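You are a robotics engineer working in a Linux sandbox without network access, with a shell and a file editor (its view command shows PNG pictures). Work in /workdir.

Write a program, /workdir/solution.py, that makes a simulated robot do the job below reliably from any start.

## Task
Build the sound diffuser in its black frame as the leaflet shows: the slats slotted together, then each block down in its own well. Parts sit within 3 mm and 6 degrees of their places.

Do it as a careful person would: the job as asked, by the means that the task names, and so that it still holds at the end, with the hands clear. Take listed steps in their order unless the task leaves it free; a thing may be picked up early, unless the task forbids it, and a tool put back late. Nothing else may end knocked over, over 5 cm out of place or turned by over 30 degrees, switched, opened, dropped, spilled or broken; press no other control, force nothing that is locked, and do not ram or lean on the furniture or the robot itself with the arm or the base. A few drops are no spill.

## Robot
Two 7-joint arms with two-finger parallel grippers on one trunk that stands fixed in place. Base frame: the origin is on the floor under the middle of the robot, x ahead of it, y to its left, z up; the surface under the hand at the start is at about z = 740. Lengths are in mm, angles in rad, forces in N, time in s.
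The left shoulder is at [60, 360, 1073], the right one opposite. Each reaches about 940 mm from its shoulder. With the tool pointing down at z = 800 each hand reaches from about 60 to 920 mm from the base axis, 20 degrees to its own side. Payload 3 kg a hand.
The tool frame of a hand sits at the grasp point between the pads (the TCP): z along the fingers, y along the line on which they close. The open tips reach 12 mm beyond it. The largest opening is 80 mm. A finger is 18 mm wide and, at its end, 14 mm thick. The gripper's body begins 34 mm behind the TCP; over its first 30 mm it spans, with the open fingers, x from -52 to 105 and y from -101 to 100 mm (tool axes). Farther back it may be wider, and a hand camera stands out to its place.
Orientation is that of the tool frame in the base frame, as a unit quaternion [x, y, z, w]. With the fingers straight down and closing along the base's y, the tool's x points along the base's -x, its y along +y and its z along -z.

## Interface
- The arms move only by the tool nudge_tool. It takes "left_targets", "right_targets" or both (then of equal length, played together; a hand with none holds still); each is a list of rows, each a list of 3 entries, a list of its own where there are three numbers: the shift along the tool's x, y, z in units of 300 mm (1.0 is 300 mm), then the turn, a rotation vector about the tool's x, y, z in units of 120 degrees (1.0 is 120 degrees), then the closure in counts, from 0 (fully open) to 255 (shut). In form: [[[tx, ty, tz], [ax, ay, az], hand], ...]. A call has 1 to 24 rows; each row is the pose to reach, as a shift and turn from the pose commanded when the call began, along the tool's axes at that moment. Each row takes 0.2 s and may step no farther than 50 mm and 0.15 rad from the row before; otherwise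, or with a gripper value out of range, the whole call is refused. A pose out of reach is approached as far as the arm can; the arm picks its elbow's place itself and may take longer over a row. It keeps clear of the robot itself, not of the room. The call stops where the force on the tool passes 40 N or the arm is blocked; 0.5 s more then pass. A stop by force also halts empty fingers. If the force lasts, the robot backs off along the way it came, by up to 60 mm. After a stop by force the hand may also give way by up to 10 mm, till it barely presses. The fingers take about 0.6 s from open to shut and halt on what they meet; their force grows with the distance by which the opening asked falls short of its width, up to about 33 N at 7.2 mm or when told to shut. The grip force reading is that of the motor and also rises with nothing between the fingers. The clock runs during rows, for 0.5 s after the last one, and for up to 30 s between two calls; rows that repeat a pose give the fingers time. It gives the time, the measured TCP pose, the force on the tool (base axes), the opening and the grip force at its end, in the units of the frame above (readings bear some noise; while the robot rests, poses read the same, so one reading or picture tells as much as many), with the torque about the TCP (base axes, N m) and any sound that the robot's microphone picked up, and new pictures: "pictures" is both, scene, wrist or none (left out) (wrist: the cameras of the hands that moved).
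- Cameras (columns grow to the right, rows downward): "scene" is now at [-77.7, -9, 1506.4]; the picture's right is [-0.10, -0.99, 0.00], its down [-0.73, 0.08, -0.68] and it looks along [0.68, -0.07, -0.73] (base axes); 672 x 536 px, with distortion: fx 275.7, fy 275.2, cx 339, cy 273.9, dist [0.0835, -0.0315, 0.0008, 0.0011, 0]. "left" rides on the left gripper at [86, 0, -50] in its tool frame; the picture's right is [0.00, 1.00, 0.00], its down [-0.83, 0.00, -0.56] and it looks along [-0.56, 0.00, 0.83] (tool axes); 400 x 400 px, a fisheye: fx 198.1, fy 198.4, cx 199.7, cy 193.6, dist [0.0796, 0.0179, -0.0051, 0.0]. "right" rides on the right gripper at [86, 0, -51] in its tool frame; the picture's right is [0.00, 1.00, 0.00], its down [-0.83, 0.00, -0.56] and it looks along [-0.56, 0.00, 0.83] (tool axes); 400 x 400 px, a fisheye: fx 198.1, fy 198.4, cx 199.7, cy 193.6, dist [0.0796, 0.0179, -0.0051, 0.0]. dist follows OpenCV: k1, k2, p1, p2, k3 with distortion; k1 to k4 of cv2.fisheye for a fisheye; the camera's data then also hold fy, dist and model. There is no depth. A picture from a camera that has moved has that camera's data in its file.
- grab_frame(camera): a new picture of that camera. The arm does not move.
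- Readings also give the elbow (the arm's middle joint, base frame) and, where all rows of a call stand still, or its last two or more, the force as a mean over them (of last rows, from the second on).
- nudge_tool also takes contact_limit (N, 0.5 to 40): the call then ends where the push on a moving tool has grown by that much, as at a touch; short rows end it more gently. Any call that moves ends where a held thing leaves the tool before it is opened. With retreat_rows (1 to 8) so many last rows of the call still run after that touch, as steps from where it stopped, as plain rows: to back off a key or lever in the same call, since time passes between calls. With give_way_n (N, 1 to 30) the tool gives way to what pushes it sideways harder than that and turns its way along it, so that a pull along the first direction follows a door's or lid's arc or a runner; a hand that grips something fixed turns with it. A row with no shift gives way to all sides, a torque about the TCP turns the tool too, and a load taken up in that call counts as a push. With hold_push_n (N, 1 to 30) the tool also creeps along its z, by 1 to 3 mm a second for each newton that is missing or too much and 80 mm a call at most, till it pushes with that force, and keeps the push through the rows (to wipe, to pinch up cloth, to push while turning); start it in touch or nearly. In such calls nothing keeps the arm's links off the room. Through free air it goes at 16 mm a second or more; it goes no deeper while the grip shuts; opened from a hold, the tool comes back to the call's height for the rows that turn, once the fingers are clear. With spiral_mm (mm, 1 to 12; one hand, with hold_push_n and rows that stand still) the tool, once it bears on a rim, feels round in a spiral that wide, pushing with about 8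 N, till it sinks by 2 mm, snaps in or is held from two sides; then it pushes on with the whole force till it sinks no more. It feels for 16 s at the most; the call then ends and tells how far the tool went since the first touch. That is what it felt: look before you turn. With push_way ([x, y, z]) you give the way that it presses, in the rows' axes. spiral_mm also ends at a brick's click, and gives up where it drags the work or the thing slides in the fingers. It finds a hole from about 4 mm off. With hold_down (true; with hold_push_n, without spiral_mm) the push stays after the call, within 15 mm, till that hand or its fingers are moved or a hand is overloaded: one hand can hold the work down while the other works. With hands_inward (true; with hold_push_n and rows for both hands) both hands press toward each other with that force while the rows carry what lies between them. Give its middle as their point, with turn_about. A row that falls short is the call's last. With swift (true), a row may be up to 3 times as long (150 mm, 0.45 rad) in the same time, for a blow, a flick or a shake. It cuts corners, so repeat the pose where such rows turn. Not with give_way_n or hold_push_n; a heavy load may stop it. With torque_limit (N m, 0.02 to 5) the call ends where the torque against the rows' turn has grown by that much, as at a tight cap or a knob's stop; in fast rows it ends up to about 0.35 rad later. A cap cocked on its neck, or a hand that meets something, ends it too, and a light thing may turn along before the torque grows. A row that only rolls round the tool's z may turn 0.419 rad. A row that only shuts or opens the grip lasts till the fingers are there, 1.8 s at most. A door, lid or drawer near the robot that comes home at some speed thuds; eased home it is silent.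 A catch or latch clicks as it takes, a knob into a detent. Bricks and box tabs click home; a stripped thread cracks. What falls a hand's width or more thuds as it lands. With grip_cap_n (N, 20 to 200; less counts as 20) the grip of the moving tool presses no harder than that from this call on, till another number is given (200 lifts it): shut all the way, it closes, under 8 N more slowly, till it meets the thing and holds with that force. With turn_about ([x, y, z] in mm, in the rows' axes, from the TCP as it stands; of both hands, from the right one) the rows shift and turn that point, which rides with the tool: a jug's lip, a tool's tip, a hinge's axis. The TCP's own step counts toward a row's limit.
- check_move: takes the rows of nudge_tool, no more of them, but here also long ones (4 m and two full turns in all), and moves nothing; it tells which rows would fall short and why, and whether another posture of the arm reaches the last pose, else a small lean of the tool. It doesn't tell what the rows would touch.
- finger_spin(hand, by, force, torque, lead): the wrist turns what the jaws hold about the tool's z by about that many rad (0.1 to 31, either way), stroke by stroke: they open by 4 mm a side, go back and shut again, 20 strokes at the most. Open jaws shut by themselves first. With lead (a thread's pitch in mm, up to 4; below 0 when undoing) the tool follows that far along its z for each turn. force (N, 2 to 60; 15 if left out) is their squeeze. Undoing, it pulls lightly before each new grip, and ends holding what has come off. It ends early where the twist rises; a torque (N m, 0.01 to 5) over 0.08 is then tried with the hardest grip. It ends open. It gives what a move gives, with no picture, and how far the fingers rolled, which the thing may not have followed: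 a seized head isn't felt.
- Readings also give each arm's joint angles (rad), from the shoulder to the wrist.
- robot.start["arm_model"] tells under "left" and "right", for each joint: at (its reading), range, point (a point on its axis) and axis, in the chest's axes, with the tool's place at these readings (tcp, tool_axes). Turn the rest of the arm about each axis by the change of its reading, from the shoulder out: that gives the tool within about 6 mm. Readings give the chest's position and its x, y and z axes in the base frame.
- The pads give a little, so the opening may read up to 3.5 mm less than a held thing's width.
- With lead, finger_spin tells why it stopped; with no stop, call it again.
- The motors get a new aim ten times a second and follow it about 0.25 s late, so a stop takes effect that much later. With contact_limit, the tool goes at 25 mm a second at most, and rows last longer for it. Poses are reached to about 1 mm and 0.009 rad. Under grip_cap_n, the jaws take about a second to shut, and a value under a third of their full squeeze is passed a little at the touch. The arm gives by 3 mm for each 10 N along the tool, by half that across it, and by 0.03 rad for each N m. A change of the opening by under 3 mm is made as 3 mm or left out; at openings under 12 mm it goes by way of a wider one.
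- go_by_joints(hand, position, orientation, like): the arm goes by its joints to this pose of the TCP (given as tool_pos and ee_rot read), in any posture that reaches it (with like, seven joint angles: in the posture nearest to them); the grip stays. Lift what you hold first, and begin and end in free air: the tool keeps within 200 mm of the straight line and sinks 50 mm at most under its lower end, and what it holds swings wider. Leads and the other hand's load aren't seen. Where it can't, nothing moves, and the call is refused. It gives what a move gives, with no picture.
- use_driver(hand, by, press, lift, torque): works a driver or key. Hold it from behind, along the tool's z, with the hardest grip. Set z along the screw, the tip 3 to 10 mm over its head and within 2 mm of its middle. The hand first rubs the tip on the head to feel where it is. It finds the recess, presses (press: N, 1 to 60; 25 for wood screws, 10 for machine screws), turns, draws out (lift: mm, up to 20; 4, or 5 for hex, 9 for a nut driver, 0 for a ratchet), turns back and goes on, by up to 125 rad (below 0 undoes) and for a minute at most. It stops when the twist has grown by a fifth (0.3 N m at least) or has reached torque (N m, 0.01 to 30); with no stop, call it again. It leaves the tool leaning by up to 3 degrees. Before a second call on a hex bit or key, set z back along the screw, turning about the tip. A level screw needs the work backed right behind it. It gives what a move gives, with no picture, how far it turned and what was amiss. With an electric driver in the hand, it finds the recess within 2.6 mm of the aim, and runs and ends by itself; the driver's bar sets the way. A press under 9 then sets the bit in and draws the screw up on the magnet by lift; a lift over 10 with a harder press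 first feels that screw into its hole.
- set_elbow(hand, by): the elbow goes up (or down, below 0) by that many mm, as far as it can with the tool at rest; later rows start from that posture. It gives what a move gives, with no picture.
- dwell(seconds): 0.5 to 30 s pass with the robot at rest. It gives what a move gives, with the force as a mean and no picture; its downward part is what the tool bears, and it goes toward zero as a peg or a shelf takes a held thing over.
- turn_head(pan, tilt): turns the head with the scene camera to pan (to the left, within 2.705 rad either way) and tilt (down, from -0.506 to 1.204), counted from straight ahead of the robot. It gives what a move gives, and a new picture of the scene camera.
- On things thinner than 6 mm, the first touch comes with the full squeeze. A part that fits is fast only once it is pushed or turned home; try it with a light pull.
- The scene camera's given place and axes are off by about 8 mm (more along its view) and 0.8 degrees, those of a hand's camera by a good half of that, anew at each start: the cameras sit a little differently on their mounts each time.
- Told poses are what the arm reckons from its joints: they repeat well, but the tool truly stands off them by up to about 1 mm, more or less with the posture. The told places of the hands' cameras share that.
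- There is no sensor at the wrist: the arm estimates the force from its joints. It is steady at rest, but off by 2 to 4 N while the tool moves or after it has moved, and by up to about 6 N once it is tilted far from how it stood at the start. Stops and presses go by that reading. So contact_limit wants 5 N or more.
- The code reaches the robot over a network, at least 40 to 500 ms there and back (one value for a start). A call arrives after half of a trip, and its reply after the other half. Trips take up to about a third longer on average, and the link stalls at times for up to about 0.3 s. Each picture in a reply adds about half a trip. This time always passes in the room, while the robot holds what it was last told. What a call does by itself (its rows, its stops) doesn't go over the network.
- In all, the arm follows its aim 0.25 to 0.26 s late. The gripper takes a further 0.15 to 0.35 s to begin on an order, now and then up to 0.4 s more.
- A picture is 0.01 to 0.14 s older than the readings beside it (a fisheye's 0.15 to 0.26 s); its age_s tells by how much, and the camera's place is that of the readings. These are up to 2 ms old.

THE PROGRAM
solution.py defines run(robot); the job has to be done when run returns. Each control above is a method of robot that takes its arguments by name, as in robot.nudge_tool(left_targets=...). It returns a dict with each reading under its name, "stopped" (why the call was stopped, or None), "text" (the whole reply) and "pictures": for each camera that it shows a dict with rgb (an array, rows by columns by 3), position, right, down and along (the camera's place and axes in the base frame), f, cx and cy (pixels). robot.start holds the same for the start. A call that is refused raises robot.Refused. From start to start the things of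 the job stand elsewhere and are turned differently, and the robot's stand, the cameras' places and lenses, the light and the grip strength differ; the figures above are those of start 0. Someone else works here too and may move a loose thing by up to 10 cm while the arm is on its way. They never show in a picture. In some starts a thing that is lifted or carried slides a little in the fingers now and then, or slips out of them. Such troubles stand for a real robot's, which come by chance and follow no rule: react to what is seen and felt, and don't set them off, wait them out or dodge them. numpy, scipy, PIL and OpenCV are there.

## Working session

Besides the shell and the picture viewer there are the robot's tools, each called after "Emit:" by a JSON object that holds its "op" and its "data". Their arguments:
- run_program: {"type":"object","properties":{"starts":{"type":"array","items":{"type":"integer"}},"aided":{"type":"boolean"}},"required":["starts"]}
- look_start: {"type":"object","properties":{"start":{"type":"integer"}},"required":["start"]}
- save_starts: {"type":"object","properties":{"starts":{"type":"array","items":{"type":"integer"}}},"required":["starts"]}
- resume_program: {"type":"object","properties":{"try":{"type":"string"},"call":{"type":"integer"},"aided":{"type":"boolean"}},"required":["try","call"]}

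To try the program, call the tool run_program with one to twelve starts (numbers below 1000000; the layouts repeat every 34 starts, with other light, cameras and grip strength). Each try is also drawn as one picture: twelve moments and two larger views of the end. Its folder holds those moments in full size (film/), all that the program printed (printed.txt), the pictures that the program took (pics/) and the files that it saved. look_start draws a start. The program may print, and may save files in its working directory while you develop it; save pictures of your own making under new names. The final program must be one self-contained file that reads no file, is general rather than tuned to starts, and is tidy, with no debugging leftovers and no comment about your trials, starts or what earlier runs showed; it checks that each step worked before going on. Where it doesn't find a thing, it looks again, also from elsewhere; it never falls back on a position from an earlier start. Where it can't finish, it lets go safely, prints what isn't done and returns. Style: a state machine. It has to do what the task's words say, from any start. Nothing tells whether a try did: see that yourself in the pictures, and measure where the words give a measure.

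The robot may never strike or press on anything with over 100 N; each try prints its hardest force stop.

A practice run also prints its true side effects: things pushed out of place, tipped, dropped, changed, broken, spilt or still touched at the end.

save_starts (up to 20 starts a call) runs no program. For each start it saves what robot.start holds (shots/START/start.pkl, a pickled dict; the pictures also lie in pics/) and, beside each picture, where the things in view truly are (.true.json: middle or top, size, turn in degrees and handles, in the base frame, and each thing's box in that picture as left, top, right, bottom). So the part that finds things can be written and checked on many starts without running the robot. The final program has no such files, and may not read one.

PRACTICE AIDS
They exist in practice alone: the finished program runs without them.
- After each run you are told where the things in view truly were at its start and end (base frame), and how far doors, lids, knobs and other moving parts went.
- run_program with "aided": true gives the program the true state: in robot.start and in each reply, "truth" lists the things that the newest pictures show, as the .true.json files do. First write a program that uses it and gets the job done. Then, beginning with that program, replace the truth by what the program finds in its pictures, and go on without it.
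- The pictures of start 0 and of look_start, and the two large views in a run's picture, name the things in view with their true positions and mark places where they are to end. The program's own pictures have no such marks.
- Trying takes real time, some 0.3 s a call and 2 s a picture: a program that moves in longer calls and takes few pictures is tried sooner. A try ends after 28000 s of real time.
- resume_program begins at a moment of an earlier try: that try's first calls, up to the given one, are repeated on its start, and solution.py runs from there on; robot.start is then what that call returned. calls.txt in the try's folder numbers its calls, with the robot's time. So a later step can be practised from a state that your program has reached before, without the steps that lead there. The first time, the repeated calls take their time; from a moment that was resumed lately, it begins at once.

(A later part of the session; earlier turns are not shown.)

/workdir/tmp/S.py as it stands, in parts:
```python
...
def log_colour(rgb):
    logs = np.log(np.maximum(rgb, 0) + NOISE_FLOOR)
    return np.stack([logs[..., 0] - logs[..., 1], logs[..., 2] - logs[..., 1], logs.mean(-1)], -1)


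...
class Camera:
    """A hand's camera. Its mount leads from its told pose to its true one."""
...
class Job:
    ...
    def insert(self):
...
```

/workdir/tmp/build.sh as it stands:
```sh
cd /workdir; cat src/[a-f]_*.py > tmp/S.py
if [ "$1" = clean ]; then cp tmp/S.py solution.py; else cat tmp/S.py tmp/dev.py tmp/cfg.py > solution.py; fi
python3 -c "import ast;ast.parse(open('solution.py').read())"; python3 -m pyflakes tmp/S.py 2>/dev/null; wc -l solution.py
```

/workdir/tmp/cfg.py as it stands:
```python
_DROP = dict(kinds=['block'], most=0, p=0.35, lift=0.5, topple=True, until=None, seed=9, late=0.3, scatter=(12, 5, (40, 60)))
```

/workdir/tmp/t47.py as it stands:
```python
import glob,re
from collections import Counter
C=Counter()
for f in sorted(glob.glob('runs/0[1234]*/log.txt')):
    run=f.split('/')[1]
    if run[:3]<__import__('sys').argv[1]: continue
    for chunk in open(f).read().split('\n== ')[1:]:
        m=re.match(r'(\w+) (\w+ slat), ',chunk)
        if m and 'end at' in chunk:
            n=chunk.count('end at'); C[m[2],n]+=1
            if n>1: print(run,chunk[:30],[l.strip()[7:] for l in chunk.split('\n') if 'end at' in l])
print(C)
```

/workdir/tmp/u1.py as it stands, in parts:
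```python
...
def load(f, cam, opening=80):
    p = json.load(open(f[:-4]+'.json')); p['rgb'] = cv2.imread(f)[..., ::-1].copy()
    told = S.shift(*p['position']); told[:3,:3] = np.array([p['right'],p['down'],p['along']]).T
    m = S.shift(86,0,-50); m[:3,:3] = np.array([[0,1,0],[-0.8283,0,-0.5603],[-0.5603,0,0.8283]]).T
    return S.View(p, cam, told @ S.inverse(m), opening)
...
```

```bash
cd /workdir && cat > tmp/u3.py <<'E'
import sys, json, glob, cv2, numpy as np, os
sys.path.insert(0,'tmp'); sys.argv=sys.argv[:1]
import S, u1
np.set_printoptions(suppress=True, precision=3, linewidth=200)
names='u v bright clipped noise sharp dark'.split()
def stats(f):
    c=S.Camera(); v=u1.load(f,c); rgb=cv2.imread(f)[...,::-1].astype(np.float32); ok=v.clear>0
    ta=(S.log_colour(c.table_colours[0])-S.log_colour(S.TABLE_RGB))[:2]
    wood=(v.shares['wood']>0.7)&ok; bright=np.median(rgb.mean(2)[wood])
    clipped=(rgb.max(2)[ok]>=250).mean()
    g=v.rgb; hp=(g[...,0]-g[...,1]); hp=hp-cv2.GaussianBlur(hp,(0,0),2); noise=1.48*np.median(np.abs(hp[wood]))
    l=g.mean(2); a=np.hypot(*np.gradient(l)); b=np.hypot(*np.gradient(cv2.GaussianBlur(l,(0,0),1.5))); m=ok&(b>np.percentile(b[ok],98)); sharp=np.median(a[m]/b[m])
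    blk=(v.shares['black']>0.7)&ok; dark=np.percentile(l[ok],3)
    return [*ta,bright,clipped,noise,sharp,dark]
def table(dirs):
    out={}
    for st,d in dirs:
        for side in ('left','right'):
            f=f'{d}/pics/000_{side}.png'
            if os.path.exists(f): out[(st,side)]=stats(f)
    return out
old=table({d.split('start')[1]:d for d in sorted(glob.glob('runs/*_start*'))}.items())
new=table([(d[6:],d) for d in sorted(glob.glob('shots/2???'))])
for n,t in (('run',old),('saved',new)):
    print(n,len(t),names); print(np.percentile(np.array(list(t.values())),[0,2,50,98,100],axis=0))
for i,n in enumerate(names):
    o=sorted(new,key=lambda k:new[k][i]); print(n,'low',[(k[0]+k[1][0],round(float(new[k][i]),3)) for k in o[:4]],'high',[(k[0]+k[1][0],round(float(new[k][i]),3)) for k in o[::-1][:4]])
E
python tmp/u3.py
```

```text
run 242 ['u', 'v', 'bright', 'clipped', 'noise', 'sharp', 'dark']
[[ -0.142  -0.121 110.      0.      0.644   1.354   5.05 ]
 [ -0.068  -0.056 115.793   0.      0.687   1.45   30.146]
 [ -0.006   0.001 146.333   0.      1.05    1.769  35.911]
 [  0.066   0.065 186.567   0.078   1.722   2.098  42.382]
 [  0.153   0.137 205.333   0.196   1.961   2.624  44.881]]
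saved 320 ['u', 'v', 'bright', 'clipped', 'noise', 'sharp', 'dark']
[[ -0.111  -0.108 101.      0.      0.606   1.345  28.824]
 [ -0.068  -0.063 119.587   0.      0.691   1.503  30.508]
 [ -0.004   0.001 148.833   0.      0.97    1.777  35.64 ]
 [  0.054   0.058 184.7     0.049   1.794   2.051  42.7  ]
 [  0.112   0.077 219.333   0.376   2.06    2.097  44.503]]
u low [('2020r', -0.111), ('2128l', -0.105), ('2040l', -0.081), ('2118l', -0.079)] high [('2109l', 0.112), ('2145l', 0.084), ('2072r', 0.082), ('2012r', 0.074)]
v low [('2113l', -0.108), ('2121r', -0.079), ('2146l', -0.069), ('2117r', -0.068)] high [('2058r', 0.077), ('2064l', 0.07), ('2144r', 0.066), ('2128l', 0.064)]
bright low [('2079r', 101.0), ('2036r', 102.667), ('2110r', 110.0), ('2002r', 116.667)] high [('2118l', 219.333), ('2050r', 197.333), ('2107l', 191.667), ('2133r', 191.333)]
clipped low [('2000l', 0.0), ('2000r', 0.0), ('2001l', 0.0), ('2001r', 0.0)] high [('2118l', 0.376), ('2117r', 0.265), ('2050r', 0.144), ('2156r', 0.069)]
noise low [('2032r', 0.606), ('2148l', 0.649), ('2146r', 0.667), ('2067l', 0.673)] high [('2079r', 2.06), ('2027r', 2.026), ('2130l', 1.885), ('2049r', 1.866)]
sharp low [('2133r', 1.345), ('2124r', 1.427), ('2082l', 1.473), ('2152l', 1.493)] high [('2018l', 2.097), ('2097r', 2.089), ('2154l', 2.069), ('2000l', 2.066)]
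dark low [('2078r', 28.824), ('2041r', 29.5), ('2001r', 30.014), ('2133r', 30.049)] high [('2050l', 44.503), ('2025l', 44.436), ('2143l', 44.413), ('2135l', 43.807)]
```

```bash
cd /workdir && sh tmp/build.sh && cat tmp/b.sh
```

```text
1966 solution.py
for r in "$@"; do python3 tmp/brief.py runs/$r; done | grep -v "^#[0-9]* . [a-z]* [a-z]* .*end\[[^]]*\] f[.0-9]* e\.[0-9]*$" | sed 's/!!! TROUBLE/!!!/; s/\( chk\)\+/ chk/g; s/the part has slipped from the fingers/slipped/' | grep -v "L aside brn[^!D]*$" | tr -s ' ' | cut -c1-230 | uniq -f1
```

Emit:
{"op": "run_program", "data": {"starts": [164,2118,2117,2050,2079,2036,2133,2124,2109,2113,2128,2027]}}

```text
start 164: the program ran to its end; ended at 910 s after 400 calls; force stops 0; side effects: none; picture: runs/043_start164/film.png
truly, at the start (base frame, mm): long slat middle [684.0, 305.0, 758.0], turned -90.0 degrees; long slat middle [720.0, 305.0, 758.0], turned -90.0 degrees; short slat middle [540.0, 305.0, 758.0], turned -90.0 degrees; short slat middle [576.0, 305.0, 758.0], turned -90.0 degrees; short slat middle [612.0, 305.0, 758.0], turned -90.0 degrees; short slat middle [648.0, 305.0, 758.0], turned -90.0 degrees; white wooden block middle [555.0, -325.0, 766.0], turned -90.0 degrees; white wooden block middle [418.0, -175.0, 762.0], turned -171.0 degrees; white wooden block middle [488.0, -165.0, 762.0], turned 112.0 degrees; white wooden block middle [625.0, -325.0, 766.0], turned -90.0 degrees; orange wooden block middle [625.0, -255.0, 776.0], turned -90.0 degrees; orange wooden block middle [625.0, -185.0, 776.0], turned -90.0 degrees; orange wooden block middle [695.0, -325.0, 776.0], turned -90.0 degrees; orange wooden block middle [695.0, -255.0, 776.0], turned -90.0 degrees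; green wooden block middle [695.0, -185.0, 786.0], turned -90.0 degrees; green wooden block middle [765.0, -325.0, 786.0], turned -90.0 degrees
truly, at the end (base frame, mm): long slat middle [632.0, 10.0, 772.0], turned -90.0 degrees; long slat middle [587.0, 10.0, 772.0], turned -90.0 degrees; short slat middle [610.0, 77.0, 772.0], turned 0.0 degrees; short slat middle [610.0, 33.0, 772.0], turned 0.0 degrees; short slat middle [610.0, -13.0, 772.0], turned 0.0 degrees; short slat middle [610.0, -57.0, 772.0], turned 0.0 degrees; white wooden block middle [655.0, 56.0, 780.0], turned -89.0 degrees; white wooden block middle [610.0, -80.0, 780.0], turned 180.0 degrees; white wooden block middle [564.0, 100.0, 780.0], turned 90.0 degrees; white wooden block middle [565.0, 9.0, 780.0], turned -90.0 degrees; orange wooden block middle [655.0, -35.0, 790.0], turned -90.0 degrees; orange wooden block middle [610.0, 100.0, 790.0], turned -90.0 degrees; orange wooden block middle [565.0, 55.0, 790.0], turned -90.0 degrees; orange wooden block middle [565.0, -80.0, 790.0], turned -90.0 degrees; green wooden block middle [655.0, 101.0, 800.0], turned -90.0 degrees; green wooden block middle [655.0, -81.0, 800.0], turned -90.0 degrees
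Trouble: the fingers have met something near the white block.
The diffuser is built.

start 2118: the program ran to its end; ended at 932 s after 398 calls; force stops 0; side effects: none; picture: runs/043_start2118/film.png
truly, at the start (base frame, mm): long slat middle [784.0, 205.0, 758.0], turned -90.0 degrees; long slat middle [820.0, 205.0, 758.0], turned -90.0 degrees; short slat middle [640.0, 205.0, 758.0], turned -90.0 degrees; short slat middle [676.0, 205.0, 758.0], turned -90.0 degrees; short slat middle [712.0, 205.0, 758.0], turned -90.0 degrees; short slat middle [748.0, 205.0, 758.0], turned -90.0 degrees; white wooden block middle [655.0, -425.0, 766.0], turned -90.0 degrees; white wooden block middle [559.0, -281.0, 762.0], turned 113.0 degrees; white wooden block middle [484.0, -292.0, 762.0], turned -59.0 degrees; white wooden block middle [725.0, -425.0, 766.0], turned -90.0 degrees; orange wooden block middle [725.0, -355.0, 776.0], turned -90.0 degrees; orange wooden block middle [725.0, -285.0, 776.0], turned -90.0 degrees; orange wooden block middle [795.0, -425.0, 776.0], turned -90.0 degrees; orange wooden block middle [795.0, -355.0, 776.0], turned -90.0 degrees; green wooden block middle [795.0, -285.0, 786.0], turned -90.0 degrees; green wooden block middle [865.0, -425.0, 786.0], turned -90.0 degrees
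truly, at the end (base frame, mm): long slat middle [733.0, -90.0, 772.0], turned -90.0 degrees; short slat middle [710.0, -22.0, 772.0], turned 0.0 degrees; short slat middle [711.0, -67.0, 772.0], turned -180.0 degrees; short slat middle [711.0, -112.0, 772.0], turned 0.0 degrees; short slat middle [711.0, -157.0, 772.0], turned -180.0 degrees; white wooden block middle [756.0, -45.0, 780.0], turned -90.0 degrees; white wooden block middle [710.0, -179.0, 780.0], turned 90.0 degrees; white wooden block middle [665.0, 0.0, 780.0], turned -90.0 degrees; white wooden block middle [665.0, -91.0, 780.0], turned -90.0 degrees; orange wooden block middle [755.0, -135.0, 790.0], turned -90.0 degrees; orange wooden block middle [709.0, 1.0, 790.0], turned -90.0 degrees; orange wooden block middle [665.0, -45.0, 790.0], turned -90.0 degrees; orange wooden block middle [666.0, -180.0, 790.0], turned -90.0 degrees; green wooden block middle [756.0, 1.0, 800.0], turned -90.0 degrees; green wooden block middle [755.0, -179.0, 800.0], turned -90.0 degrees; green wooden block middle [710.0, -134.0, 800.0], turned -89.0 degrees
Trouble: the fingers have met something near the white block.
The diffuser is built.

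start 2117: the program ran to its end; ended at 1306 s after 481 calls; force stops 0; side effects: none; picture: runs/043_start2117/film.png
truly, at the start (base frame, mm): long slat middle [684.0, 255.0, 758.0], turned -90.0 degrees; long slat middle [720.0, 255.0, 758.0], turned -90.0 degrees; short slat middle [540.0, 255.0, 758.0], turned -90.0 degrees; short slat middle [576.0, 255.0, 758.0], turned -90.0 degrees; short slat middle [612.0, 255.0, 758.0], turned -90.0 degrees; short slat middle [648.0, 255.0, 758.0], turned -90.0 degrees; white wooden block middle [565.0, -381.0, 766.0], turned -89.0 degrees; white wooden block middle [411.0, -226.0, 762.0], turned 142.0 degrees; white wooden block middle [577.0, -278.0, 766.0], turned -23.0 degrees; white wooden block middle [635.0, -380.0, 766.0], turned -89.0 degrees; orange wooden block middle [635.0, -310.0, 776.0], turned -89.0 degrees; orange wooden block middle [634.0, -240.0, 776.0], turned -89.0 degrees; orange wooden block middle [705.0, -380.0, 776.0], turned -89.0 degrees; orange wooden block middle [705.0, -310.0, 776.0], turned -89.0 degrees; green wooden block middle [704.0, -240.0, 786.0], turned -89.0 degrees; green wooden block middle [775.0, -379.0, 786.0], turned -89.0 degrees
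truly, at the end (base frame, mm): long slat middle [632.0, -40.0, 772.0], turned -90.0 degrees; short slat middle [610.0, 28.0, 772.0], turned 0.0 degrees; short slat middle [610.0, -17.0, 772.0], turned 180.0 degrees; short slat middle [610.0, -62.0, 772.0], turned -180.0 degrees; short slat middle [610.0, -108.0, 772.0], turned 0.0 degrees; white wooden block middle [565.0, 50.0, 780.0], turned -90.0 degrees; white wooden block middle [656.0, 6.0, 780.0], turned 180.0 degrees; white wooden block middle [565.0, -39.0, 780.0], turned 0.0 degrees; white wooden block middle [610.0, -130.0, 780.0], turned -90.0 degrees; orange wooden block middle [655.0, -86.0, 790.0], turned -90.0 degrees; orange wooden block middle [610.0, 51.0, 790.0], turned -90.0 degrees; orange wooden block middle [564.0, 5.0, 790.0], turned -90.0 degrees; orange wooden block middle [564.0, -131.0, 790.0], turned -90.0 degrees; green wooden block middle [655.0, 51.0, 800.0], turned -90.0 degrees; green wooden block middle [656.0, -130.0, 800.0], turned -90.0 degrees; green wooden block middle [610.0, -85.0, 800.0], turned -90.0 degrees
Trouble: the fingers have met something near the white block.
Trouble: the white block is not where it was.
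The diffuser is built.

start 2050: the program ran to its end; ended at 1014 s after 407 calls; force stops 0; side effects: none; picture: runs/043_start2050/film.png
truly, at the start (base frame, mm): long slat middle [784.0, 205.0, 758.0], turned -90.0 degrees; long slat middle [820.0, 205.0, 758.0], turned -90.0 degrees; short slat middle [640.0, 205.0, 758.0], turned -90.0 degrees; short slat middle [676.0, 205.0, 758.0], turned -90.0 degrees; short slat middle [712.0, 205.0, 758.0], turned -90.0 degrees; short slat middle [748.0, 205.0, 758.0], turned -90.0 degrees; white wooden block middle [655.0, -425.0, 766.0], turned -90.0 degrees; white wooden block middle [559.0, -281.0, 762.0], turned 113.0 degrees; white wooden block middle [484.0, -292.0, 762.0], turned -59.0 degrees; white wooden block middle [725.0, -425.0, 766.0], turned -90.0 degrees; orange wooden block middle [725.0, -355.0, 776.0], turned -90.0 degrees; orange wooden block middle [725.0, -285.0, 776.0], turned -90.0 degrees; orange wooden block middle [795.0, -425.0, 776.0], turned -90.0 degrees; orange wooden block middle [795.0, -355.0, 776.0], turned -90.0 degrees; green wooden block middle [795.0, -285.0, 786.0], turned -90.0 degrees; green wooden block middle [865.0, -425.0, 786.0], turned -90.0 degrees
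truly, at the end (base frame, mm): long slat middle [733.0, -90.0, 772.0], turned -90.0 degrees; short slat middle [711.0, -22.0, 772.0], turned 180.0 degrees; short slat middle [711.0, -68.0, 772.0], turned 0.0 degrees; short slat middle [711.0, -113.0, 772.0], turned 0.0 degrees; short slat middle [710.0, -158.0, 772.0], turned 180.0 degrees; white wooden block middle [755.0, -45.0, 780.0], turned -90.0 degrees; white wooden block middle [710.0, -180.0, 780.0], turned 90.0 degrees; white wooden block middle [666.0, 1.0, 780.0], turned -89.0 degrees; white wooden block middle [665.0, -91.0, 780.0], turned -89.0 degrees; orange wooden block middle [710.0, 0.0, 790.0], turned -89.0 degrees; orange wooden block middle [666.0, -46.0, 790.0], turned 0.0 degrees; orange wooden block middle [756.0, -135.0, 790.0], turned -89.0 degrees; orange wooden block middle [665.0, -180.0, 790.0], turned -89.0 degrees; green wooden block middle [755.0, 1.0, 800.0], turned -90.0 degrees; green wooden block middle [755.0, -180.0, 800.0], turned -89.0 degrees; green wooden block middle [710.0, -135.0, 800.0], turned -90.0 degrees
Trouble: the part has slipped from the fingers.
The diffuser is built.

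start 2079: the program ran to its end; ended at 1046 s after 424 calls; force stops 0; side effects: none; picture: runs/043_start2079/film.png
truly, at the start (base frame, mm): long slat middle [684.0, 355.0, 758.0], turned -90.0 degrees; long slat middle [720.0, 355.0, 758.0], turned -90.0 degrees; short slat middle [540.0, 355.0, 758.0], turned -90.0 degrees; short slat middle [576.0, 355.0, 758.0], turned -90.0 degrees; short slat middle [612.0, 355.0, 758.0], turned -90.0 degrees; short slat middle [648.0, 355.0, 758.0], turned -90.0 degrees; white wooden block middle [555.0, -275.0, 766.0], turned -90.0 degrees; white wooden block middle [483.0, -85.0, 762.0], turned 4.0 degrees; white wooden block middle [402.0, -139.0, 762.0], turned 99.0 degrees; white wooden block middle [625.0, -275.0, 766.0], turned -90.0 degrees; orange wooden block middle [625.0, -205.0, 776.0], turned -90.0 degrees; orange wooden block middle [625.0, -135.0, 776.0], turned -90.0 degrees; orange wooden block middle [695.0, -275.0, 776.0], turned -90.0 degrees; orange wooden block middle [695.0, -205.0, 776.0], turned -90.0 degrees; green wooden block middle [695.0, -135.0, 786.0], turned -90.0 degrees; green wooden block middle [765.0, -275.0, 786.0], turned -90.0 degrees
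truly, at the end (base frame, mm): long slat middle [632.0, 60.0, 772.0], turned -90.0 degrees; long slat middle [587.0, 59.0, 772.0], turned -90.0 degrees; short slat middle [610.0, 127.0, 772.0], turned 0.0 degrees; short slat middle [610.0, 82.0, 772.0], turned 0.0 degrees; short slat middle [610.0, 37.0, 772.0], turned -180.0 degrees; short slat middle [610.0, -8.0, 772.0], turned 0.0 degrees; white wooden block middle [655.0, 105.0, 780.0], turned -90.0 degrees; white wooden block middle [564.0, 151.0, 780.0], turned 0.0 degrees; white wooden block middle [610.0, -31.0, 780.0], turned 90.0 degrees; white wooden block middle [565.0, 60.0, 780.0], turned -90.0 degrees; orange wooden block middle [655.0, 15.0, 790.0], turned -90.0 degrees; orange wooden block middle [610.0, 150.0, 790.0], turned -90.0 degrees; orange wooden block middle [565.0, 104.0, 790.0], turned -90.0 degrees; orange wooden block middle [565.0, -30.0, 790.0], turned -90.0 degrees; green wooden block middle [655.0, 150.0, 800.0], turned -89.0 degrees; green wooden block middle [655.0, -31.0, 800.0], turned -90.0 degrees
The diffuser is built.

start 2036: the program ran to its end; ended at 1206 s after 445 calls; force stops 0; side effects: none; picture: runs/043_start2036/film.png
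truly, at the start (base frame, mm): long slat middle [684.0, 355.0, 758.0], turned -90.0 degrees; long slat middle [720.0, 355.0, 758.0], turned -90.0 degrees; short slat middle [540.0, 355.0, 758.0], turned -90.0 degrees; short slat middle [576.0, 355.0, 758.0], turned -90.0 degrees; short slat middle [612.0, 355.0, 758.0], turned -90.0 degrees; short slat middle [648.0, 355.0, 758.0], turned -90.0 degrees; white wooden block middle [555.0, -275.0, 766.0], turned -90.0 degrees; white wooden block middle [437.0, -208.0, 762.0], turned -36.0 degrees; white wooden block middle [465.0, -138.0, 762.0], turned -170.0 degrees; white wooden block middle [625.0, -275.0, 766.0], turned -90.0 degrees; orange wooden block middle [625.0, -205.0, 776.0], turned -90.0 degrees; orange wooden block middle [625.0, -135.0, 776.0], turned -90.0 degrees; orange wooden block middle [695.0, -275.0, 776.0], turned -90.0 degrees; orange wooden block middle [695.0, -205.0, 776.0], turned -90.0 degrees; green wooden block middle [695.0, -135.0, 786.0], turned -90.0 degrees; green wooden block middle [765.0, -275.0, 786.0], turned -90.0 degrees
truly, at the end (base frame, mm): long slat middle [633.0, 60.0, 772.0], turned -90.0 degrees; long slat middle [588.0, 60.0, 772.0], turned -90.0 degrees; short slat middle [611.0, 128.0, 772.0], turned 0.0 degrees; short slat middle [611.0, 83.0, 772.0], turned 0.0 degrees; short slat middle [611.0, 38.0, 772.0], turned 180.0 degrees; short slat middle [611.0, -7.0, 772.0], turned 0.0 degrees; white wooden block middle [655.0, 105.0, 780.0], turned -90.0 degrees; white wooden block middle [565.0, 150.0, 780.0], turned 1.0 degrees; white wooden block middle [611.0, -30.0, 780.0], turned 180.0 degrees; white wooden block middle [565.0, 61.0, 780.0], turned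 -90.0 degrees; orange wooden block middle [656.0, 14.0, 790.0], turned -90.0 degrees; orange wooden block middle [611.0, 150.0, 790.0], turned -90.0 degrees; orange wooden block middle [566.0, 106.0, 790.0], turned -90.0 degrees; orange wooden block middle [565.0, -31.0, 790.0], turned -90.0 degrees; green wooden block middle [656.0, 150.0, 800.0], turned -90.0 degrees; green wooden block middle [656.0, -30.0, 800.0], turned -90.0 degrees
Trouble: the part has slipped from the fingers.
Trouble: the part has slipped from the fingers.
Trouble: the part has slipped from the fingers.
The diffuser is built.

start 2133: the program ran to its end; ended at 894 s after 374 calls; force stops 0; side effects: none; picture: runs/043_start2133/film.png
truly, at the start (base frame, mm): long slat middle [734.0, 255.0, 758.0], turned -90.0 degrees; long slat middle [770.0, 255.0, 758.0], turned -90.0 degrees; short slat middle [590.0, 255.0, 758.0], turned -90.0 degrees; short slat middle [626.0, 255.0, 758.0], turned -90.0 degrees; short slat middle [662.0, 255.0, 758.0], turned -90.0 degrees; short slat middle [698.0, 255.0, 758.0], turned -90.0 degrees; white wooden block middle [605.0, -383.0, 766.0], turned -94.0 degrees; white wooden block middle [492.0, -270.0, 762.0], turned 46.0 degrees; white wooden block middle [601.0, -274.0, 766.0], turned 102.0 degrees; white wooden block middle [674.0, -388.0, 766.0], turned -94.0 degrees; orange wooden block middle [679.0, -319.0, 776.0], turned -94.0 degrees; orange wooden block middle [684.0, -249.0, 776.0], turned -94.0 degrees; orange wooden block middle [744.0, -393.0, 776.0], turned -94.0 degrees; orange wooden block middle [749.0, -324.0, 776.0], turned -94.0 degrees; green wooden block middle [754.0, -254.0, 786.0], turned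 -94.0 degrees; green wooden block middle [814.0, -398.0, 786.0], turned -94.0 degrees
truly, at the end (base frame, mm): long slat middle [682.0, -40.0, 772.0], turned -90.0 degrees; short slat middle [660.0, 28.0, 772.0], turned 0.0 degrees; short slat middle [660.0, -17.0, 772.0], turned -180.0 degrees; short slat middle [660.0, -63.0, 772.0], turned -180.0 degrees; short slat middle [660.0, -107.0, 772.0], turned 0.0 degrees; white wooden block middle [704.0, 5.0, 780.0], turned -90.0 degrees; white wooden block middle [615.0, 51.0, 780.0], turned 90.0 degrees; white wooden block middle [659.0, -130.0, 780.0], turned 90.0 degrees; white wooden block middle [615.0, -41.0, 780.0], turned -90.0 degrees; orange wooden block middle [705.0, -85.0, 790.0], turned -90.0 degrees; orange wooden block middle [659.0, 50.0, 790.0], turned -90.0 degrees; orange wooden block middle [614.0, 5.0, 790.0], turned -90.0 degrees; orange wooden block middle [615.0, -130.0, 790.0], turned -89.0 degrees; green wooden block middle [705.0, 51.0, 800.0], turned -90.0 degrees; green wooden block middle [705.0, -131.0, 800.0], turned -90.0 degrees; green wooden block middle [660.0, -85.0, 800.0], turned -90.0 degrees
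The diffuser is built.

start 2124: the program ran to its end; ended at 1018 s after 418 calls; force stops 0; side effects: none; picture: runs/043_start2124/film.png
truly, at the start (base frame, mm): long slat middle [684.0, 205.0, 758.0], turned -90.0 degrees; long slat middle [720.0, 205.0, 758.0], turned -90.0 degrees; short slat middle [540.0, 205.0, 758.0], turned -90.0 degrees; short slat middle [576.0, 205.0, 758.0], turned -90.0 degrees; short slat middle [612.0, 205.0, 758.0], turned -90.0 degrees; short slat middle [648.0, 205.0, 758.0], turned -90.0 degrees; white wooden block middle [561.0, -417.0, 766.0], turned -91.0 degrees; white wooden block middle [553.0, -317.0, 766.0], turned 37.0 degrees; white wooden block middle [474.0, -250.0, 762.0], turned -42.0 degrees; white wooden block middle [631.0, -418.0, 766.0], turned -91.0 degrees; orange wooden block middle [632.0, -348.0, 776.0], turned -91.0 degrees; orange wooden block middle [633.0, -278.0, 776.0], turned -91.0 degrees; orange wooden block middle [700.0, -419.0, 776.0], turned -91.0 degrees; orange wooden block middle [701.0, -349.0, 776.0], turned -91.0 degrees; green wooden block middle [703.0, -279.0, 786.0], turned -91.0 degrees; green wooden block middle [770.0, -420.0, 786.0], turned -91.0 degrees
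truly, at the end (base frame, mm): long slat middle [632.0, -90.0, 772.0], turned -90.0 degrees; short slat middle [610.0, -23.0, 772.0], turned 0.0 degrees; short slat middle [610.0, -68.0, 772.0], turned -180.0 degrees; short slat middle [610.0, -112.0, 772.0], turned -180.0 degrees; short slat middle [610.0, -158.0, 772.0], turned -180.0 degrees; white wooden block middle [655.0, -46.0, 780.0], turned -90.0 degrees; white wooden block middle [610.0, -180.0, 780.0], turned 0.0 degrees; white wooden block middle [565.0, 0.0, 780.0], turned 0.0 degrees; white wooden block middle [566.0, -90.0, 780.0], turned -90.0 degrees; orange wooden block middle [655.0, -134.0, 790.0], turned -90.0 degrees; orange wooden block middle [609.0, -1.0, 790.0], turned -90.0 degrees; orange wooden block middle [566.0, -45.0, 790.0], turned -90.0 degrees; orange wooden block middle [565.0, -180.0, 790.0], turned -89.0 degrees; green wooden block middle [656.0, 1.0, 800.0], turned -90.0 degrees; green wooden block middle [656.0, -180.0, 800.0], turned -90.0 degrees; green wooden block middle [611.0, -134.0, 800.0], turned -90.0 degrees
Trouble: the fingers have met something near the white block.
Trouble: the part has slipped from the fingers.
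The diffuser is built.

start 2109: the program ran to its end; ended at 1241 s after 493 calls; force stops 0; side effects: none; picture: runs/043_start2109/film.png
truly, at the start (base frame, mm): long slat middle [684.0, 155.0, 758.0], turned -90.0 degrees; long slat middle [720.0, 155.0, 758.0], turned -90.0 degrees; short slat middle [540.0, 155.0, 758.0], turned -90.0 degrees; short slat middle [576.0, 155.0, 758.0], turned -90.0 degrees; short slat middle [612.0, 155.0, 758.0], turned -90.0 degrees; short slat middle [648.0, 155.0, 758.0], turned -90.0 degrees; white wooden block middle [557.0, -463.0, 766.0], turned -91.0 degrees; white wooden block middle [559.0, -393.0, 766.0], turned -91.0 degrees; white wooden block middle [453.0, -299.0, 762.0], turned 76.0 degrees; white wooden block middle [627.0, -465.0, 766.0], turned -91.0 degrees; orange wooden block middle [629.0, -395.0, 776.0], turned -91.0 degrees; orange wooden block middle [631.0, -325.0, 776.0], turned -91.0 degrees; orange wooden block middle [697.0, -466.0, 776.0], turned -91.0 degrees; orange wooden block middle [699.0, -396.0, 776.0], turned -91.0 degrees; green wooden block middle [701.0, -326.0, 786.0], turned -91.0 degrees; green wooden block middle [767.0, -468.0, 786.0], turned -91.0 degrees
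truly, at the end (base frame, mm): long slat middle [633.0, -139.0, 772.0], turned -90.0 degrees; short slat middle [611.0, -72.0, 772.0], turned 0.0 degrees; short slat middle [611.0, -117.0, 772.0], turned -180.0 degrees; short slat middle [611.0, -161.0, 772.0], turned 0.0 degrees; short slat middle [611.0, -207.0, 772.0], turned 180.0 degrees; white wooden block middle [656.0, -94.0, 780.0], turned -90.0 degrees; white wooden block middle [611.0, -229.0, 780.0], turned -90.0 degrees; white wooden block middle [566.0, -49.0, 780.0], turned 90.0 degrees; white wooden block middle [565.0, -139.0, 780.0], turned -90.0 degrees; orange wooden block middle [655.0, -185.0, 790.0], turned -90.0 degrees; orange wooden block middle [611.0, -49.0, 790.0], turned -91.0 degrees; orange wooden block middle [566.0, -94.0, 790.0], turned -90.0 degrees; orange wooden block middle [565.0, -229.0, 790.0], turned -90.0 degrees; green wooden block middle [656.0, -49.0, 800.0], turned -90.0 degrees; green wooden block middle [656.0, -229.0, 800.0], turned -90.0 degrees; green wooden block middle [610.0, -184.0, 800.0], turned 90.0 degrees
Trouble: the part has slipped from the fingers.
Trouble: the part has slipped from the fingers.
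Trouble: the part has slipped from the fingers.
The diffuser is built.

start 2113: the program ran to its end; ended at 1138 s after 423 calls; force stops 0; side effects: none; picture: runs/043_start2113/film.png
truly, at the start (base frame, mm): long slat middle [684.0, 355.0, 758.0], turned -90.0 degrees; long slat middle [720.0, 355.0, 758.0], turned -90.0 degrees; short slat middle [540.0, 355.0, 758.0], turned -90.0 degrees; short slat middle [576.0, 355.0, 758.0], turned -90.0 degrees; short slat middle [612.0, 355.0, 758.0], turned -90.0 degrees; short slat middle [648.0, 355.0, 758.0], turned -90.0 degrees; white wooden block middle [555.0, -275.0, 766.0], turned -90.0 degrees; white wooden block middle [483.0, -85.0, 762.0], turned 4.0 degrees; white wooden block middle [402.0, -139.0, 762.0], turned 99.0 degrees; white wooden block middle [625.0, -275.0, 766.0], turned -90.0 degrees; orange wooden block middle [625.0, -205.0, 776.0], turned -90.0 degrees; orange wooden block middle [625.0, -135.0, 776.0], turned -90.0 degrees; orange wooden block middle [695.0, -275.0, 776.0], turned -90.0 degrees; orange wooden block middle [695.0, -205.0, 776.0], turned -90.0 degrees; green wooden block middle [695.0, -135.0, 786.0], turned -90.0 degrees; green wooden block middle [765.0, -275.0, 786.0], turned -90.0 degrees
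truly, at the end (base frame, mm): long slat middle [632.0, 61.0, 772.0], turned -90.0 degrees; long slat middle [588.0, 61.0, 772.0], turned -90.0 degrees; short slat middle [610.0, 128.0, 772.0], turned 0.0 degrees; short slat middle [610.0, 83.0, 772.0], turned 180.0 degrees; short slat middle [610.0, 38.0, 772.0], turned -180.0 degrees; short slat middle [610.0, -7.0, 772.0], turned 0.0 degrees; white wooden block middle [655.0, 105.0, 780.0], turned -90.0 degrees; white wooden block middle [565.0, 150.0, 780.0], turned 0.0 degrees; white wooden block middle [609.0, -30.0, 780.0], turned 90.0 degrees; white wooden block middle [564.0, 60.0, 780.0], turned -90.0 degrees; orange wooden block middle [655.0, 16.0, 790.0], turned -90.0 degrees; orange wooden block middle [610.0, 151.0, 790.0], turned -90.0 degrees; orange wooden block middle [566.0, 106.0, 790.0], turned -90.0 degrees; orange wooden block middle [564.0, -29.0, 790.0], turned -90.0 degrees; green wooden block middle [655.0, 150.0, 800.0], turned -90.0 degrees; green wooden block middle [655.0, -30.0, 800.0], turned -90.0 degrees
The diffuser is built.

start 2128: the program ran to its end; ended at 854 s after 372 calls; force stops 0; side effects: none; picture: runs/043_start2128/film.png
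truly, at the start (base frame, mm): long slat middle [784.0, 205.0, 758.0], turned -90.0 degrees; long slat middle [820.0, 205.0, 758.0], turned -90.0 degrees; short slat middle [640.0, 205.0, 758.0], turned -90.0 degrees; short slat middle [676.0, 205.0, 758.0], turned -90.0 degrees; short slat middle [712.0, 205.0, 758.0], turned -90.0 degrees; short slat middle [748.0, 205.0, 758.0], turned -90.0 degrees; white wooden block middle [655.0, -425.0, 766.0], turned -90.0 degrees; white wooden block middle [576.0, -328.0, 762.0], turned -111.0 degrees; white wooden block middle [655.0, -285.0, 766.0], turned -90.0 degrees; white wooden block middle [725.0, -425.0, 766.0], turned -90.0 degrees; orange wooden block middle [725.0, -355.0, 776.0], turned -90.0 degrees; orange wooden block middle [725.0, -285.0, 776.0], turned -90.0 degrees; orange wooden block middle [795.0, -425.0, 776.0], turned -90.0 degrees; orange wooden block middle [795.0, -355.0, 776.0], turned -90.0 degrees; green wooden block middle [795.0, -285.0, 786.0], turned -90.0 degrees; green wooden block middle [865.0, -425.0, 786.0], turned -90.0 degrees
truly, at the end (base frame, mm): long slat middle [733.0, -90.0, 772.0], turned -90.0 degrees; short slat middle [710.0, -22.0, 772.0], turned 0.0 degrees; short slat middle [710.0, -68.0, 772.0], turned -180.0 degrees; short slat middle [710.0, -112.0, 772.0], turned 0.0 degrees; short slat middle [710.0, -158.0, 772.0], turned -180.0 degrees; white wooden block middle [755.0, -45.0, 780.0], turned -90.0 degrees; white wooden block middle [664.0, 0.0, 780.0], turned -90.0 degrees; white wooden block middle [709.0, -181.0, 780.0], turned -90.0 degrees; white wooden block middle [665.0, -90.0, 780.0], turned -90.0 degrees; orange wooden block middle [754.0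, -136.0, 790.0], turned -90.0 degrees; orange wooden block middle [710.0, 0.0, 790.0], turned -90.0 degrees; orange wooden block middle [665.0, -45.0, 790.0], turned -90.0 degrees; orange wooden block middle [665.0, -180.0, 790.0], turned -90.0 degrees; green wooden block middle [755.0, 0.0, 800.0], turned -90.0 degrees; green wooden block middle [709.0, -135.0, 800.0], turned -90.0 degrees; green wooden block middle [755.0, -180.0, 800.0], turned -90.0 degrees
The diffuser is built.

start 2027: the program ran to its end; ended at 930 s after 370 calls; force stops 0; side effects: none; picture: runs/043_start2027/film.png
truly, at the start (base frame, mm): long slat middle [684.0, 255.0, 758.0], turned -90.0 degrees; long slat middle [720.0, 255.0, 758.0], turned -90.0 degrees; short slat middle [540.0, 255.0, 758.0], turned -90.0 degrees; short slat middle [576.0, 255.0, 758.0], turned -90.0 degrees; short slat middle [612.0, 255.0, 758.0], turned -90.0 degrees; short slat middle [648.0, 255.0, 758.0], turned -90.0 degrees; white wooden block middle [555.0, -375.0, 766.0], turned -90.0 degrees; white wooden block middle [489.0, -277.0, 762.0], turned 173.0 degrees; white wooden block middle [431.0, -213.0, 762.0], turned -37.0 degrees; white wooden block middle [625.0, -375.0, 766.0], turned -90.0 degrees; orange wooden block middle [625.0, -305.0, 776.0], turned -90.0 degrees; orange wooden block middle [625.0, -235.0, 776.0], turned -90.0 degrees; orange wooden block middle [695.0, -375.0, 776.0], turned -90.0 degrees; orange wooden block middle [695.0, -305.0, 776.0], turned -90.0 degrees; green wooden block middle [695.0, -235.0, 786.0], turned -90.0 degrees; green wooden block middle [765.0, -375.0, 786.0], turned -90.0 degrees
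truly, at the end (base frame, mm): long slat middle [632.0, -40.0, 772.0], turned -90.0 degrees; short slat middle [610.0, 28.0, 772.0], turned 0.0 degrees; short slat middle [610.0, -18.0, 772.0], turned 0.0 degrees; short slat middle [610.0, -63.0, 772.0], turned 0.0 degrees; short slat middle [610.0, -108.0, 772.0], turned 0.0 degrees; white wooden block middle [655.0, 5.0, 780.0], turned -90.0 degrees; white wooden block middle [609.0, -131.0, 780.0], turned -180.0 degrees; white wooden block middle [565.0, 50.0, 780.0], turned 0.0 degrees; white wooden block middle [564.0, -40.0, 780.0], turned -90.0 degrees; orange wooden block middle [656.0, -86.0, 790.0], turned -90.0 degrees; orange wooden block middle [610.0, 50.0, 790.0], turned -90.0 degrees; orange wooden block middle [565.0, 5.0, 790.0], turned -90.0 degrees; orange wooden block middle [565.0, -130.0, 790.0], turned -89.0 degrees; green wooden block middle [656.0, 50.0, 800.0], turned -90.0 degrees; green wooden block middle [655.0, -130.0, 800.0], turned -90.0 degrees; green wooden block middle [609.0, -84.0, 800.0], turned -90.0 degrees
The diffuser is built.
```

```bash
cd /workdir && sh tmp/b.sh $(cd runs; ls -d 043_*) | head -90; python tmp/ins.py 043 | tail -12; python tmp/t47.py 043 | tail -12
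```

```text
runs/043_start164
 f.91 f.32 SURVEY f.67 miss{}
#138 R white r 1 c 2 l-0 y0: e.83 
 #142 !!! the fingers have met something near the white block SURVEY f.7 miss{white: 1} J0.9+white block [ 545. -274.8 764.3][-0.6 -0.8 3.2] 0.91
#379 L brn r 3 c 4 l-0 y0: e.93 g.85 f.74 g.86 f.66 end[ 1. -0.9 0.6] f.69 e.82 INSPECT f.69 e.73 e.9 e.76 e.68 e.75 e.89 e.79 e.66 e.88 e.79 e.9 e.85 e.82 e.75
runs/043_start2027
 f.92 f.37 SURVEY f.8 miss{}
#349 L brn r 3 c 4 l-0 y0: e.93 g.90 f.8 g.86 f.73 end[0.4 0.1 0.2] f.77 e.82 INSPECT f.73 e.78 e.91 e.7 e.76 e.77 e.78 e.78 e.73 e.86 e.93 e.76 e.82 e.76 e.64
runs/043_start2036
 f.92 f.3 SURVEY f.81 miss{}
#203 R orange r 1 c 4 l-0 y180: e.64 
 #209 !!! slipped SURVEY f.77 miss{orange: 1} J0.85+orange block [ 624.7 -212.3 774.4][-0.2 -0.9 -1.5] 0.89
#259 R orange r 3 c 2 l-0 y0: e.92 
 #264 !!! slipped SURVEY f.82 miss{orange: 1} J0.89+orange block [ 696.4 -272.9 774.9][-0.4 -0.6 0.4] 0.91
#280 R orange r 3 c 2 l-0 y0: e.92 
 #285 !!! slipped SURVEY f.79 miss{orange: 1} J0.93+orange block [ 700.6 -265.3 774.5][-0. -0.1 -0.1] 0.93
#415 L brn r 3 c 4 l-0 y180: e.72 g.87 f.67 g.78 f.63 end[ 1. -0.1 26.6] g.87 f.71 g.78 f.61 end[-0.6 -0.6 -0.1] f.59 e.86 INSPECT f.76 e.67 e.86 e.81 e.78 e.79 e.86 e.85 e.68 e.84 e.84 e.93 e.83 e.8 e.78
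runs/043_start2050
 f.84 SURVEY f.63 miss{white: 1, orange: 1, green: 3} J0.79+green block [ 864.6 -423.9 785. ][ 0. -0. 0.4] 0.80 J0.77+orange block [ 795. -424.8 775.7][ 0. -0. -0.] 0.80 J0.64+white block [ 654.3 -424.8 765.8][-0. -0. 0.6] 0.72 J0
#43 L long slat r 1 l-10 y180: e.86 
 #48 !!! slipped SURVEY f.63 miss{long slat: 1} J0.93+long slat [782.5 206.8 757.2][-0. 0. 89.7] 0.93
#368 L brn r 2 c 2 l-20 y0: e.93 g.86 f.77 g.89 f.65 end[ 0.4 -0.7 0.3] f.67 e.83 chk
#384 L brn r 3 c 4 l-35 y0: e.93 g.85 f.74 g.77 f.68 end[ 0.8 -0.7 1. ] f.75 e.79 INSPECT f.74 e.65 e.9 e.64 e.71 e.64 e.85 e.82 e.76 e.81 e.84 e.89 e.7 e.78 e.65
runs/043_start2079
 f.92 f.29 f.3 SURVEY f.69 miss{}
#378 L brn r 3 c 4 l-0 y180: e.74 g.83 f.7 g.81 f.61 end[ 1.2 -0.5 27.4] g.83 f.7 g.80 f.57 end[ 1.6 -0.6 27.3] g.82 f.71 g.80 f.58 end[ 1.8 -0.2 27.5] g.83 f.73 g.82 f.59 end[-0.6 -0.4 -0.6] f.61 e.86 INSPECT f.7 e.58 e.91 e.79 e
runs/043_start2109
 f.9 f.3 f.31 SURVEY f.72 miss{}
 #26 !!! slipped SURVEY f.64 miss{brown: 1} J0.85+brown block [791.8 154.4 794.8][-0.2 -0.4 -0.4] 0.86
#300 R orange r 3 c 5 l-0 y0: e.92 
 #305 !!! slipped SURVEY f.74 miss{orange: 1} J0.94+orange block [ 697.9 -401.4 774.9][-0.1 -0. 84.3] 0.94
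#372 R green r 2 c 4 l-0 y0: e.91 
 #377 !!! slipped SURVEY f.74 miss{green: 1} J0.92+green block [ 766.3 -331.9 765.3][-170.1 -85.3 -98.5] 0.92 chk
#394 R aside green l-45 y-90 o6: e.86 g.81 e.93
#469 L brn r 3 c 4 l-5 y0: e.93 g.89 f.77 g.86 f.66 end[0.8 0.1 0.5] f.72 e.84 INSPECT f.76 e.59 e.91 e.73 e.84 e.74 e.88 e.85 e.86 e.84 e.92 e.87 e.76 e.84 e.84
runs/043_start2113
 f.91 SURVEY f.69 miss{}
#403 L brn r 3 c 4 l-0 y0: e.93 g.85 f.74 g.84 f.66 end[ 0.6 -0.4 0.4] f.69 e.78 INSPECT f.68 e.68 e.78 e.8 e.66 e.81 e.71 e.81 e.75 e.88 e.89 e.84 e.76 e.78 e.73
runs/043_start2117
 f.92 f.37 SURVEY f.73 miss{}
#138 R white r 1 c 2 l-0 y0: e.47 
 #142 !!! the fingers have met something near the white block SURVEY f.72 miss{white: 1} J0.88+white block [ 583.2 -334.4 765.1][ 0.1 0.1 -1.1] 0.88
#160 R white r 1 c 2 l-0 y0: e.36 
 #161 !!! the white block is not where it was SURVEY f.75 miss{white: 2} J0.83+white block [ 636.7 -380.1 765. ][ 0. -3.8 0.1] 0.84 J0.83+white block [ 410.9 -225.4 761.1][-0. 0. 52.1] 0.83
#210 R aside green l-0 y180: e.84 g.87 e.76
#222 R aside orange l-0 y90: e.9 g.83 e.88
#234 L aside orange l-40 y-90 o6: e.88 g.87 e.78
#459 L brn r 3 c 4 l-0 y0: e.93 g.90 f.8 g.84 f.72 end[0.4 0.9 0.1] f.74 e.82 INSPECT f.71 e.82 e.91 e.75 e.77 e.63 e.77 e.79 e.76 e.84 e.88 e.87 e.79 e.79 e.59
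runs/043_start2118
 f.86 SURVEY f.78 miss{}
#188 R white r 3 c 3 l-0 y90: e.86 
 #190 !!! the fingers have met something near the white block SURVEY f.71 miss{white: 1} J0.87+white block [ 694.1 -405.2 764.1][ 0.1 -0.6 -1.5] 0.93
#376 L brn r 3 c 4 l-35 y0: e.93 g.90 f.79 g.81 f.67 end[ 0.5 -0.9 0.6] f.73 e.8 INSPECT f.74 e.71 e.91 e.61 e.83 e.69 e.82 e.81 e.75 e.8 e.9 e.86 e.78 e.84 e.65
runs/043_start2124
 f.92 f.32 SURVEY f.78 miss{}
#139 R white r 1 c 2 l-0 y0: e.82 
 #143 !!! the fingers have met something near the white block SURVEY f.78 miss{white: 1} J0.92+white block [ 584.2 -397.5 765. ][-0.1 -1.3 85.8] 0.93
#323 R green r 2 c 4 l-0 y0: e.81 
 #328 !!! slipped SURVEY f.7 miss{green: 1} J0.94+green block [ 773.5 -349.4 784.5][ 0.1 -0.1 -2.8] 0.94
#396 L brn r 3 c 4 l-5 y0: e.93 g.87 f.84 g.81 f.74 end[ 0.3 -0.3 0.3] f.77 e.8 INSPECT f.7 e.8 e.91 e.66 e.84 e.63 e.73 e.82 e.71 e.8 e.81 e.87 e.69 e.79 e.68
runs/043_start2128
 f.81 SURVEY f.7 miss{}
#349 L brn r 3 c 4 l-35 y0: e.91 g.83 f.69 g.76 f.61 end[ 0.9 -0.3 -0.4] f.7 e.73 INSPECT f.74 e.8 e.91 e.72 e.76 e.83 e.73 e.84 e.74 e.82 e.89 e.85 e.83 e.82 e.76
runs/043_start2133
 f.9 f.31 SURVEY f.75 miss{}
#352 L brn r 3 c 4 l-10 y0: e.93 g.85 f.8 g.84 f.78 end[ 1. -1.1 0.5] f.74 e.8 INSPECT f.75 e.8 e.89 e.69 e.87 e.74 e.78 e.76 e.79 e.84 e.83 e.84 e.82 e.82 e.7
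    ('043_start2117', '#303', True, 8.0, 0.6, 13.0, [0.87, -0.1, 1.2, -0.6, 0.0, -0.4, 0.0], '')
    ('043_start2117', '#311', True, 10.1, 0.1, 15.1, [0.87, -0.1, 1.2, -0.6, 0.0, -0.4, 0.0], '')
green 37 lag pct [-0.6  0.   0.4  6. ]
   grip mark [0.74 0.82 0.87] sd [0.77 0.29 0.74 0.12 0.54 0.02] mean [-0.06  0.2  -0.6  -0.05  0.02  0.  ]
    ('043_start2079', '#315', True, 9.0, 0.6, 14.0, [0.89, -0.0, 0.5, -1.1, -0.1, 0.2, 0.0], '')
brown 41 lag pct [-0.7  0.  21.6 22.5]
   grip mark [0.79 0.83 0.86] sd [0.81 0.69 0.74 0.22 0.5  0.05] mean [-0.16  0.17 -0.76  0.04 -0.06  0.  ]
    ('043_start164', '#365', True, 21.8, -1.6, 26.8, [0.85, -0.3, -0.3, -0.3, -0.0, -0.4, 0.0], '')
    ('043_start2036', '#426', True, 21.6, 2.0, 26.6, [0.87, -1.0, -0.7, 0.5, -0.2, 0.1, -0.0], '')
    ('043_start2079', '#389', True, 22.4, 1.0, 27.4, [0.83, -0.3, 0.7, 0.1, 0.4, 0.0, 0.0], '')
    ('043_start2079', '#397', True, 22.3, 0.5, 27.3, [0.83, -0.3, 0.7, 0.1, 0.4, 0.0, 0.0], '')
    ('043_start2079', '#405', True, 22.5, 3.0, 27.5, [0.83, -0.3, 0.7, 0.1, 0.4, 0.0, 0.0], '')
Counter({('short slat', 1): 48, ('long slat', 1): 24})
```

```bash
cd /workdir && sed -n '/    def align(self):/,$p' tmp/S.py
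```

```text
    def align(self):
        move, arm = self.move, self.move.arm
        hover = shift(z=entry_height(self.held) + 6) @ move.put
        arm.move(shift(z=arm.aim[2, 3] - hover[2, 3]) @ hover)
        if arm.move(hover, touch=8):
            self.tries += 3
            return State.BACK_OUT
        arm.move(hover, picture=True)
        self.measure(again=True)
        return State.INSERT

    def insert(self):
        move, arm = self.move, self.move.arm
        goal = move.goal @ shift(*self.FEELING[self.tries] * (1.0 if self.held.is_slat else 1.5))

        def height():
            return (arm.pose @ inverse(move.grip))[2, 3] - goal[2, 3]

        # A slat may need a push once it is past the last edge. A block would only slide in the fingers.
        touch, push, last_edge = (14, 22, entry_height(self.held)) if self.held.is_slat else (9, 12, RIM - FLOOR)
        way = [goal @ pose @ move.grip for pose in way_in(self.held, move.grip)]
        arm.move(way[0])
        if not arm.follow(way[1:], touch=touch) or height() < last_edge - 5:
            arm.move(shift(z=-5) @ goal @ move.grip, row=3.0, touch=push)
            arm.move(arm.pose)
            if height() < 4:
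                return State.RELEASE
        return State.BACK_OUT

    def back_out(self):
        arm = self.move.arm
        arm.move(shift(z=entry_height(self.held) + 5) @ arm.aim, row=10)
        self.tries += 1
        return State.CARRY if self.tries < len(self.FEELING) else self.trouble(f"the {self.held.kind} does not go in")

    def set_down(self):
        move, arm = self.move, self.move.arm
        tool = move.put
        self.travel(arm, tool)
        if not arm.move(shift(z=10) @ tool, touch=8):
            lowest = carry(move.goal, self.held.shape.corners)[:, 2].min()
            arm.move(shift(z=TABLE - 3 - lowest) @ tool, row=0.8, touch=6)
        if arm.pose[2, 3] > tool[2, 3] + (25 if self.held.is_slat else 6) and not self.putting_back:
            return self.trouble(f"there is no room for the {self.held.kind}")
        return State.RELEASE

    def release(self):
        move, arm = self.move, self.move.arm
        move.part.pose, self.held = move.goal, None
        if move.seat:
            self.bench.occupy(move.seat, move.part)
        arm.set_opening(max(move.width, arm.width) + Planner.RELEASE)
        if is_propped(move.part, move.start):
            return State.TIP_OVER
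        self.rise(arm, picture=True)
        return State.RECOVER if self.putting_back else State.CHECK

    def tip_over(self):
        move, arm = self.move, self.move.arm
        if move.start[2, 2] < 0:
            arm.move(shift(z=14) @ move.put, shift(z=14) @ move.put @ shift(y=24), touch=8)
        self.bench.loose.remove(move.part)
        self.trouble_spot = move.goal[:2, 3]
        return State.RECOVER

    def check(self):
        move, bench = self.move, self.bench
        views = [move.arm.view()]
        if not move.seat:
            if bench.examine(views, move.part, bench.NUDGED) < bench.PART_SEEN:
                return self.trouble(f"the {move.part.kind} is not where it was set down")
            return State.PLAN
        bench.track_frame(views)
        if not bench.confirm(views, move.seat):
            return self.trouble(f"the {move.part.kind} does not sit right")
        print(f"Placed: {move.seat.name}.")
        return State.PLAN

    # -- ending --

    def recover(self):
        for arm in self.arms:
            if arm.opening == 0 and not (self.held and arm is self.move.arm):
                arm.set_opening(min(max(arm.width + Planner.RELEASE, self.move.opening), 80))
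            self.park(arm)
        if self.held:
            goal = self.move.start if self.putting_back else self.planner.resting_place(self.move)
            self.move, self.putting_back = replace(self.move, goal=goal, seat=None, onward=None), True
            return State.CARRY
        self.round = 0
        if self.troubles >= self.MOST_TROUBLES:
            return State.FINISH
        return State.SURVEY if self.calibrated else State.FIND_FRAME

    def inspect(self):
        bench = self.bench
        arm = self.nearer_arm(bench.frame.pose[1, 3])
        views = [self.look_near_frame(arm, 0, y, 220, yaw) for y, yaw in ((0, 0), (-10, -90), (-120, -90))]
        bench.locate_frame(views)
        in_sight = [seat for seat in bench.seats
                    if not seat.part.is_slat and coverage(views, seat.part, bench.bodies)[1] > 0.15]
        if all([bench.confirm(views, seat) for seat in in_sight]):
            return State.FINISH
        return self.trouble("not every part sits right", weight=4)

    def finish(self):
        for arm in self.arms:
            try:
                if self.held and arm is self.move.arm:
                    self.held = None
                    arm.move(shift(z=TABLE + 15 - arm.aim[2, 3]) @ arm.aim, touch=7)
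                if arm.opening == 0:
                    arm.set_opening(min(arm.width + Planner.RELEASE, 80))
                self.park(arm)
            except (Dropped, Blocked, self.robot.Refused) as error:
                print(f"The {arm.name} hand is not parked: {error}.")
        undone = [seat.name for seat in self.bench.open_seats]
        print("Not done: " + "; ".join(undone) + "." if undone else "The diffuser is built.")
        return State.DONE


def run(robot):
    Job(robot).run()
```

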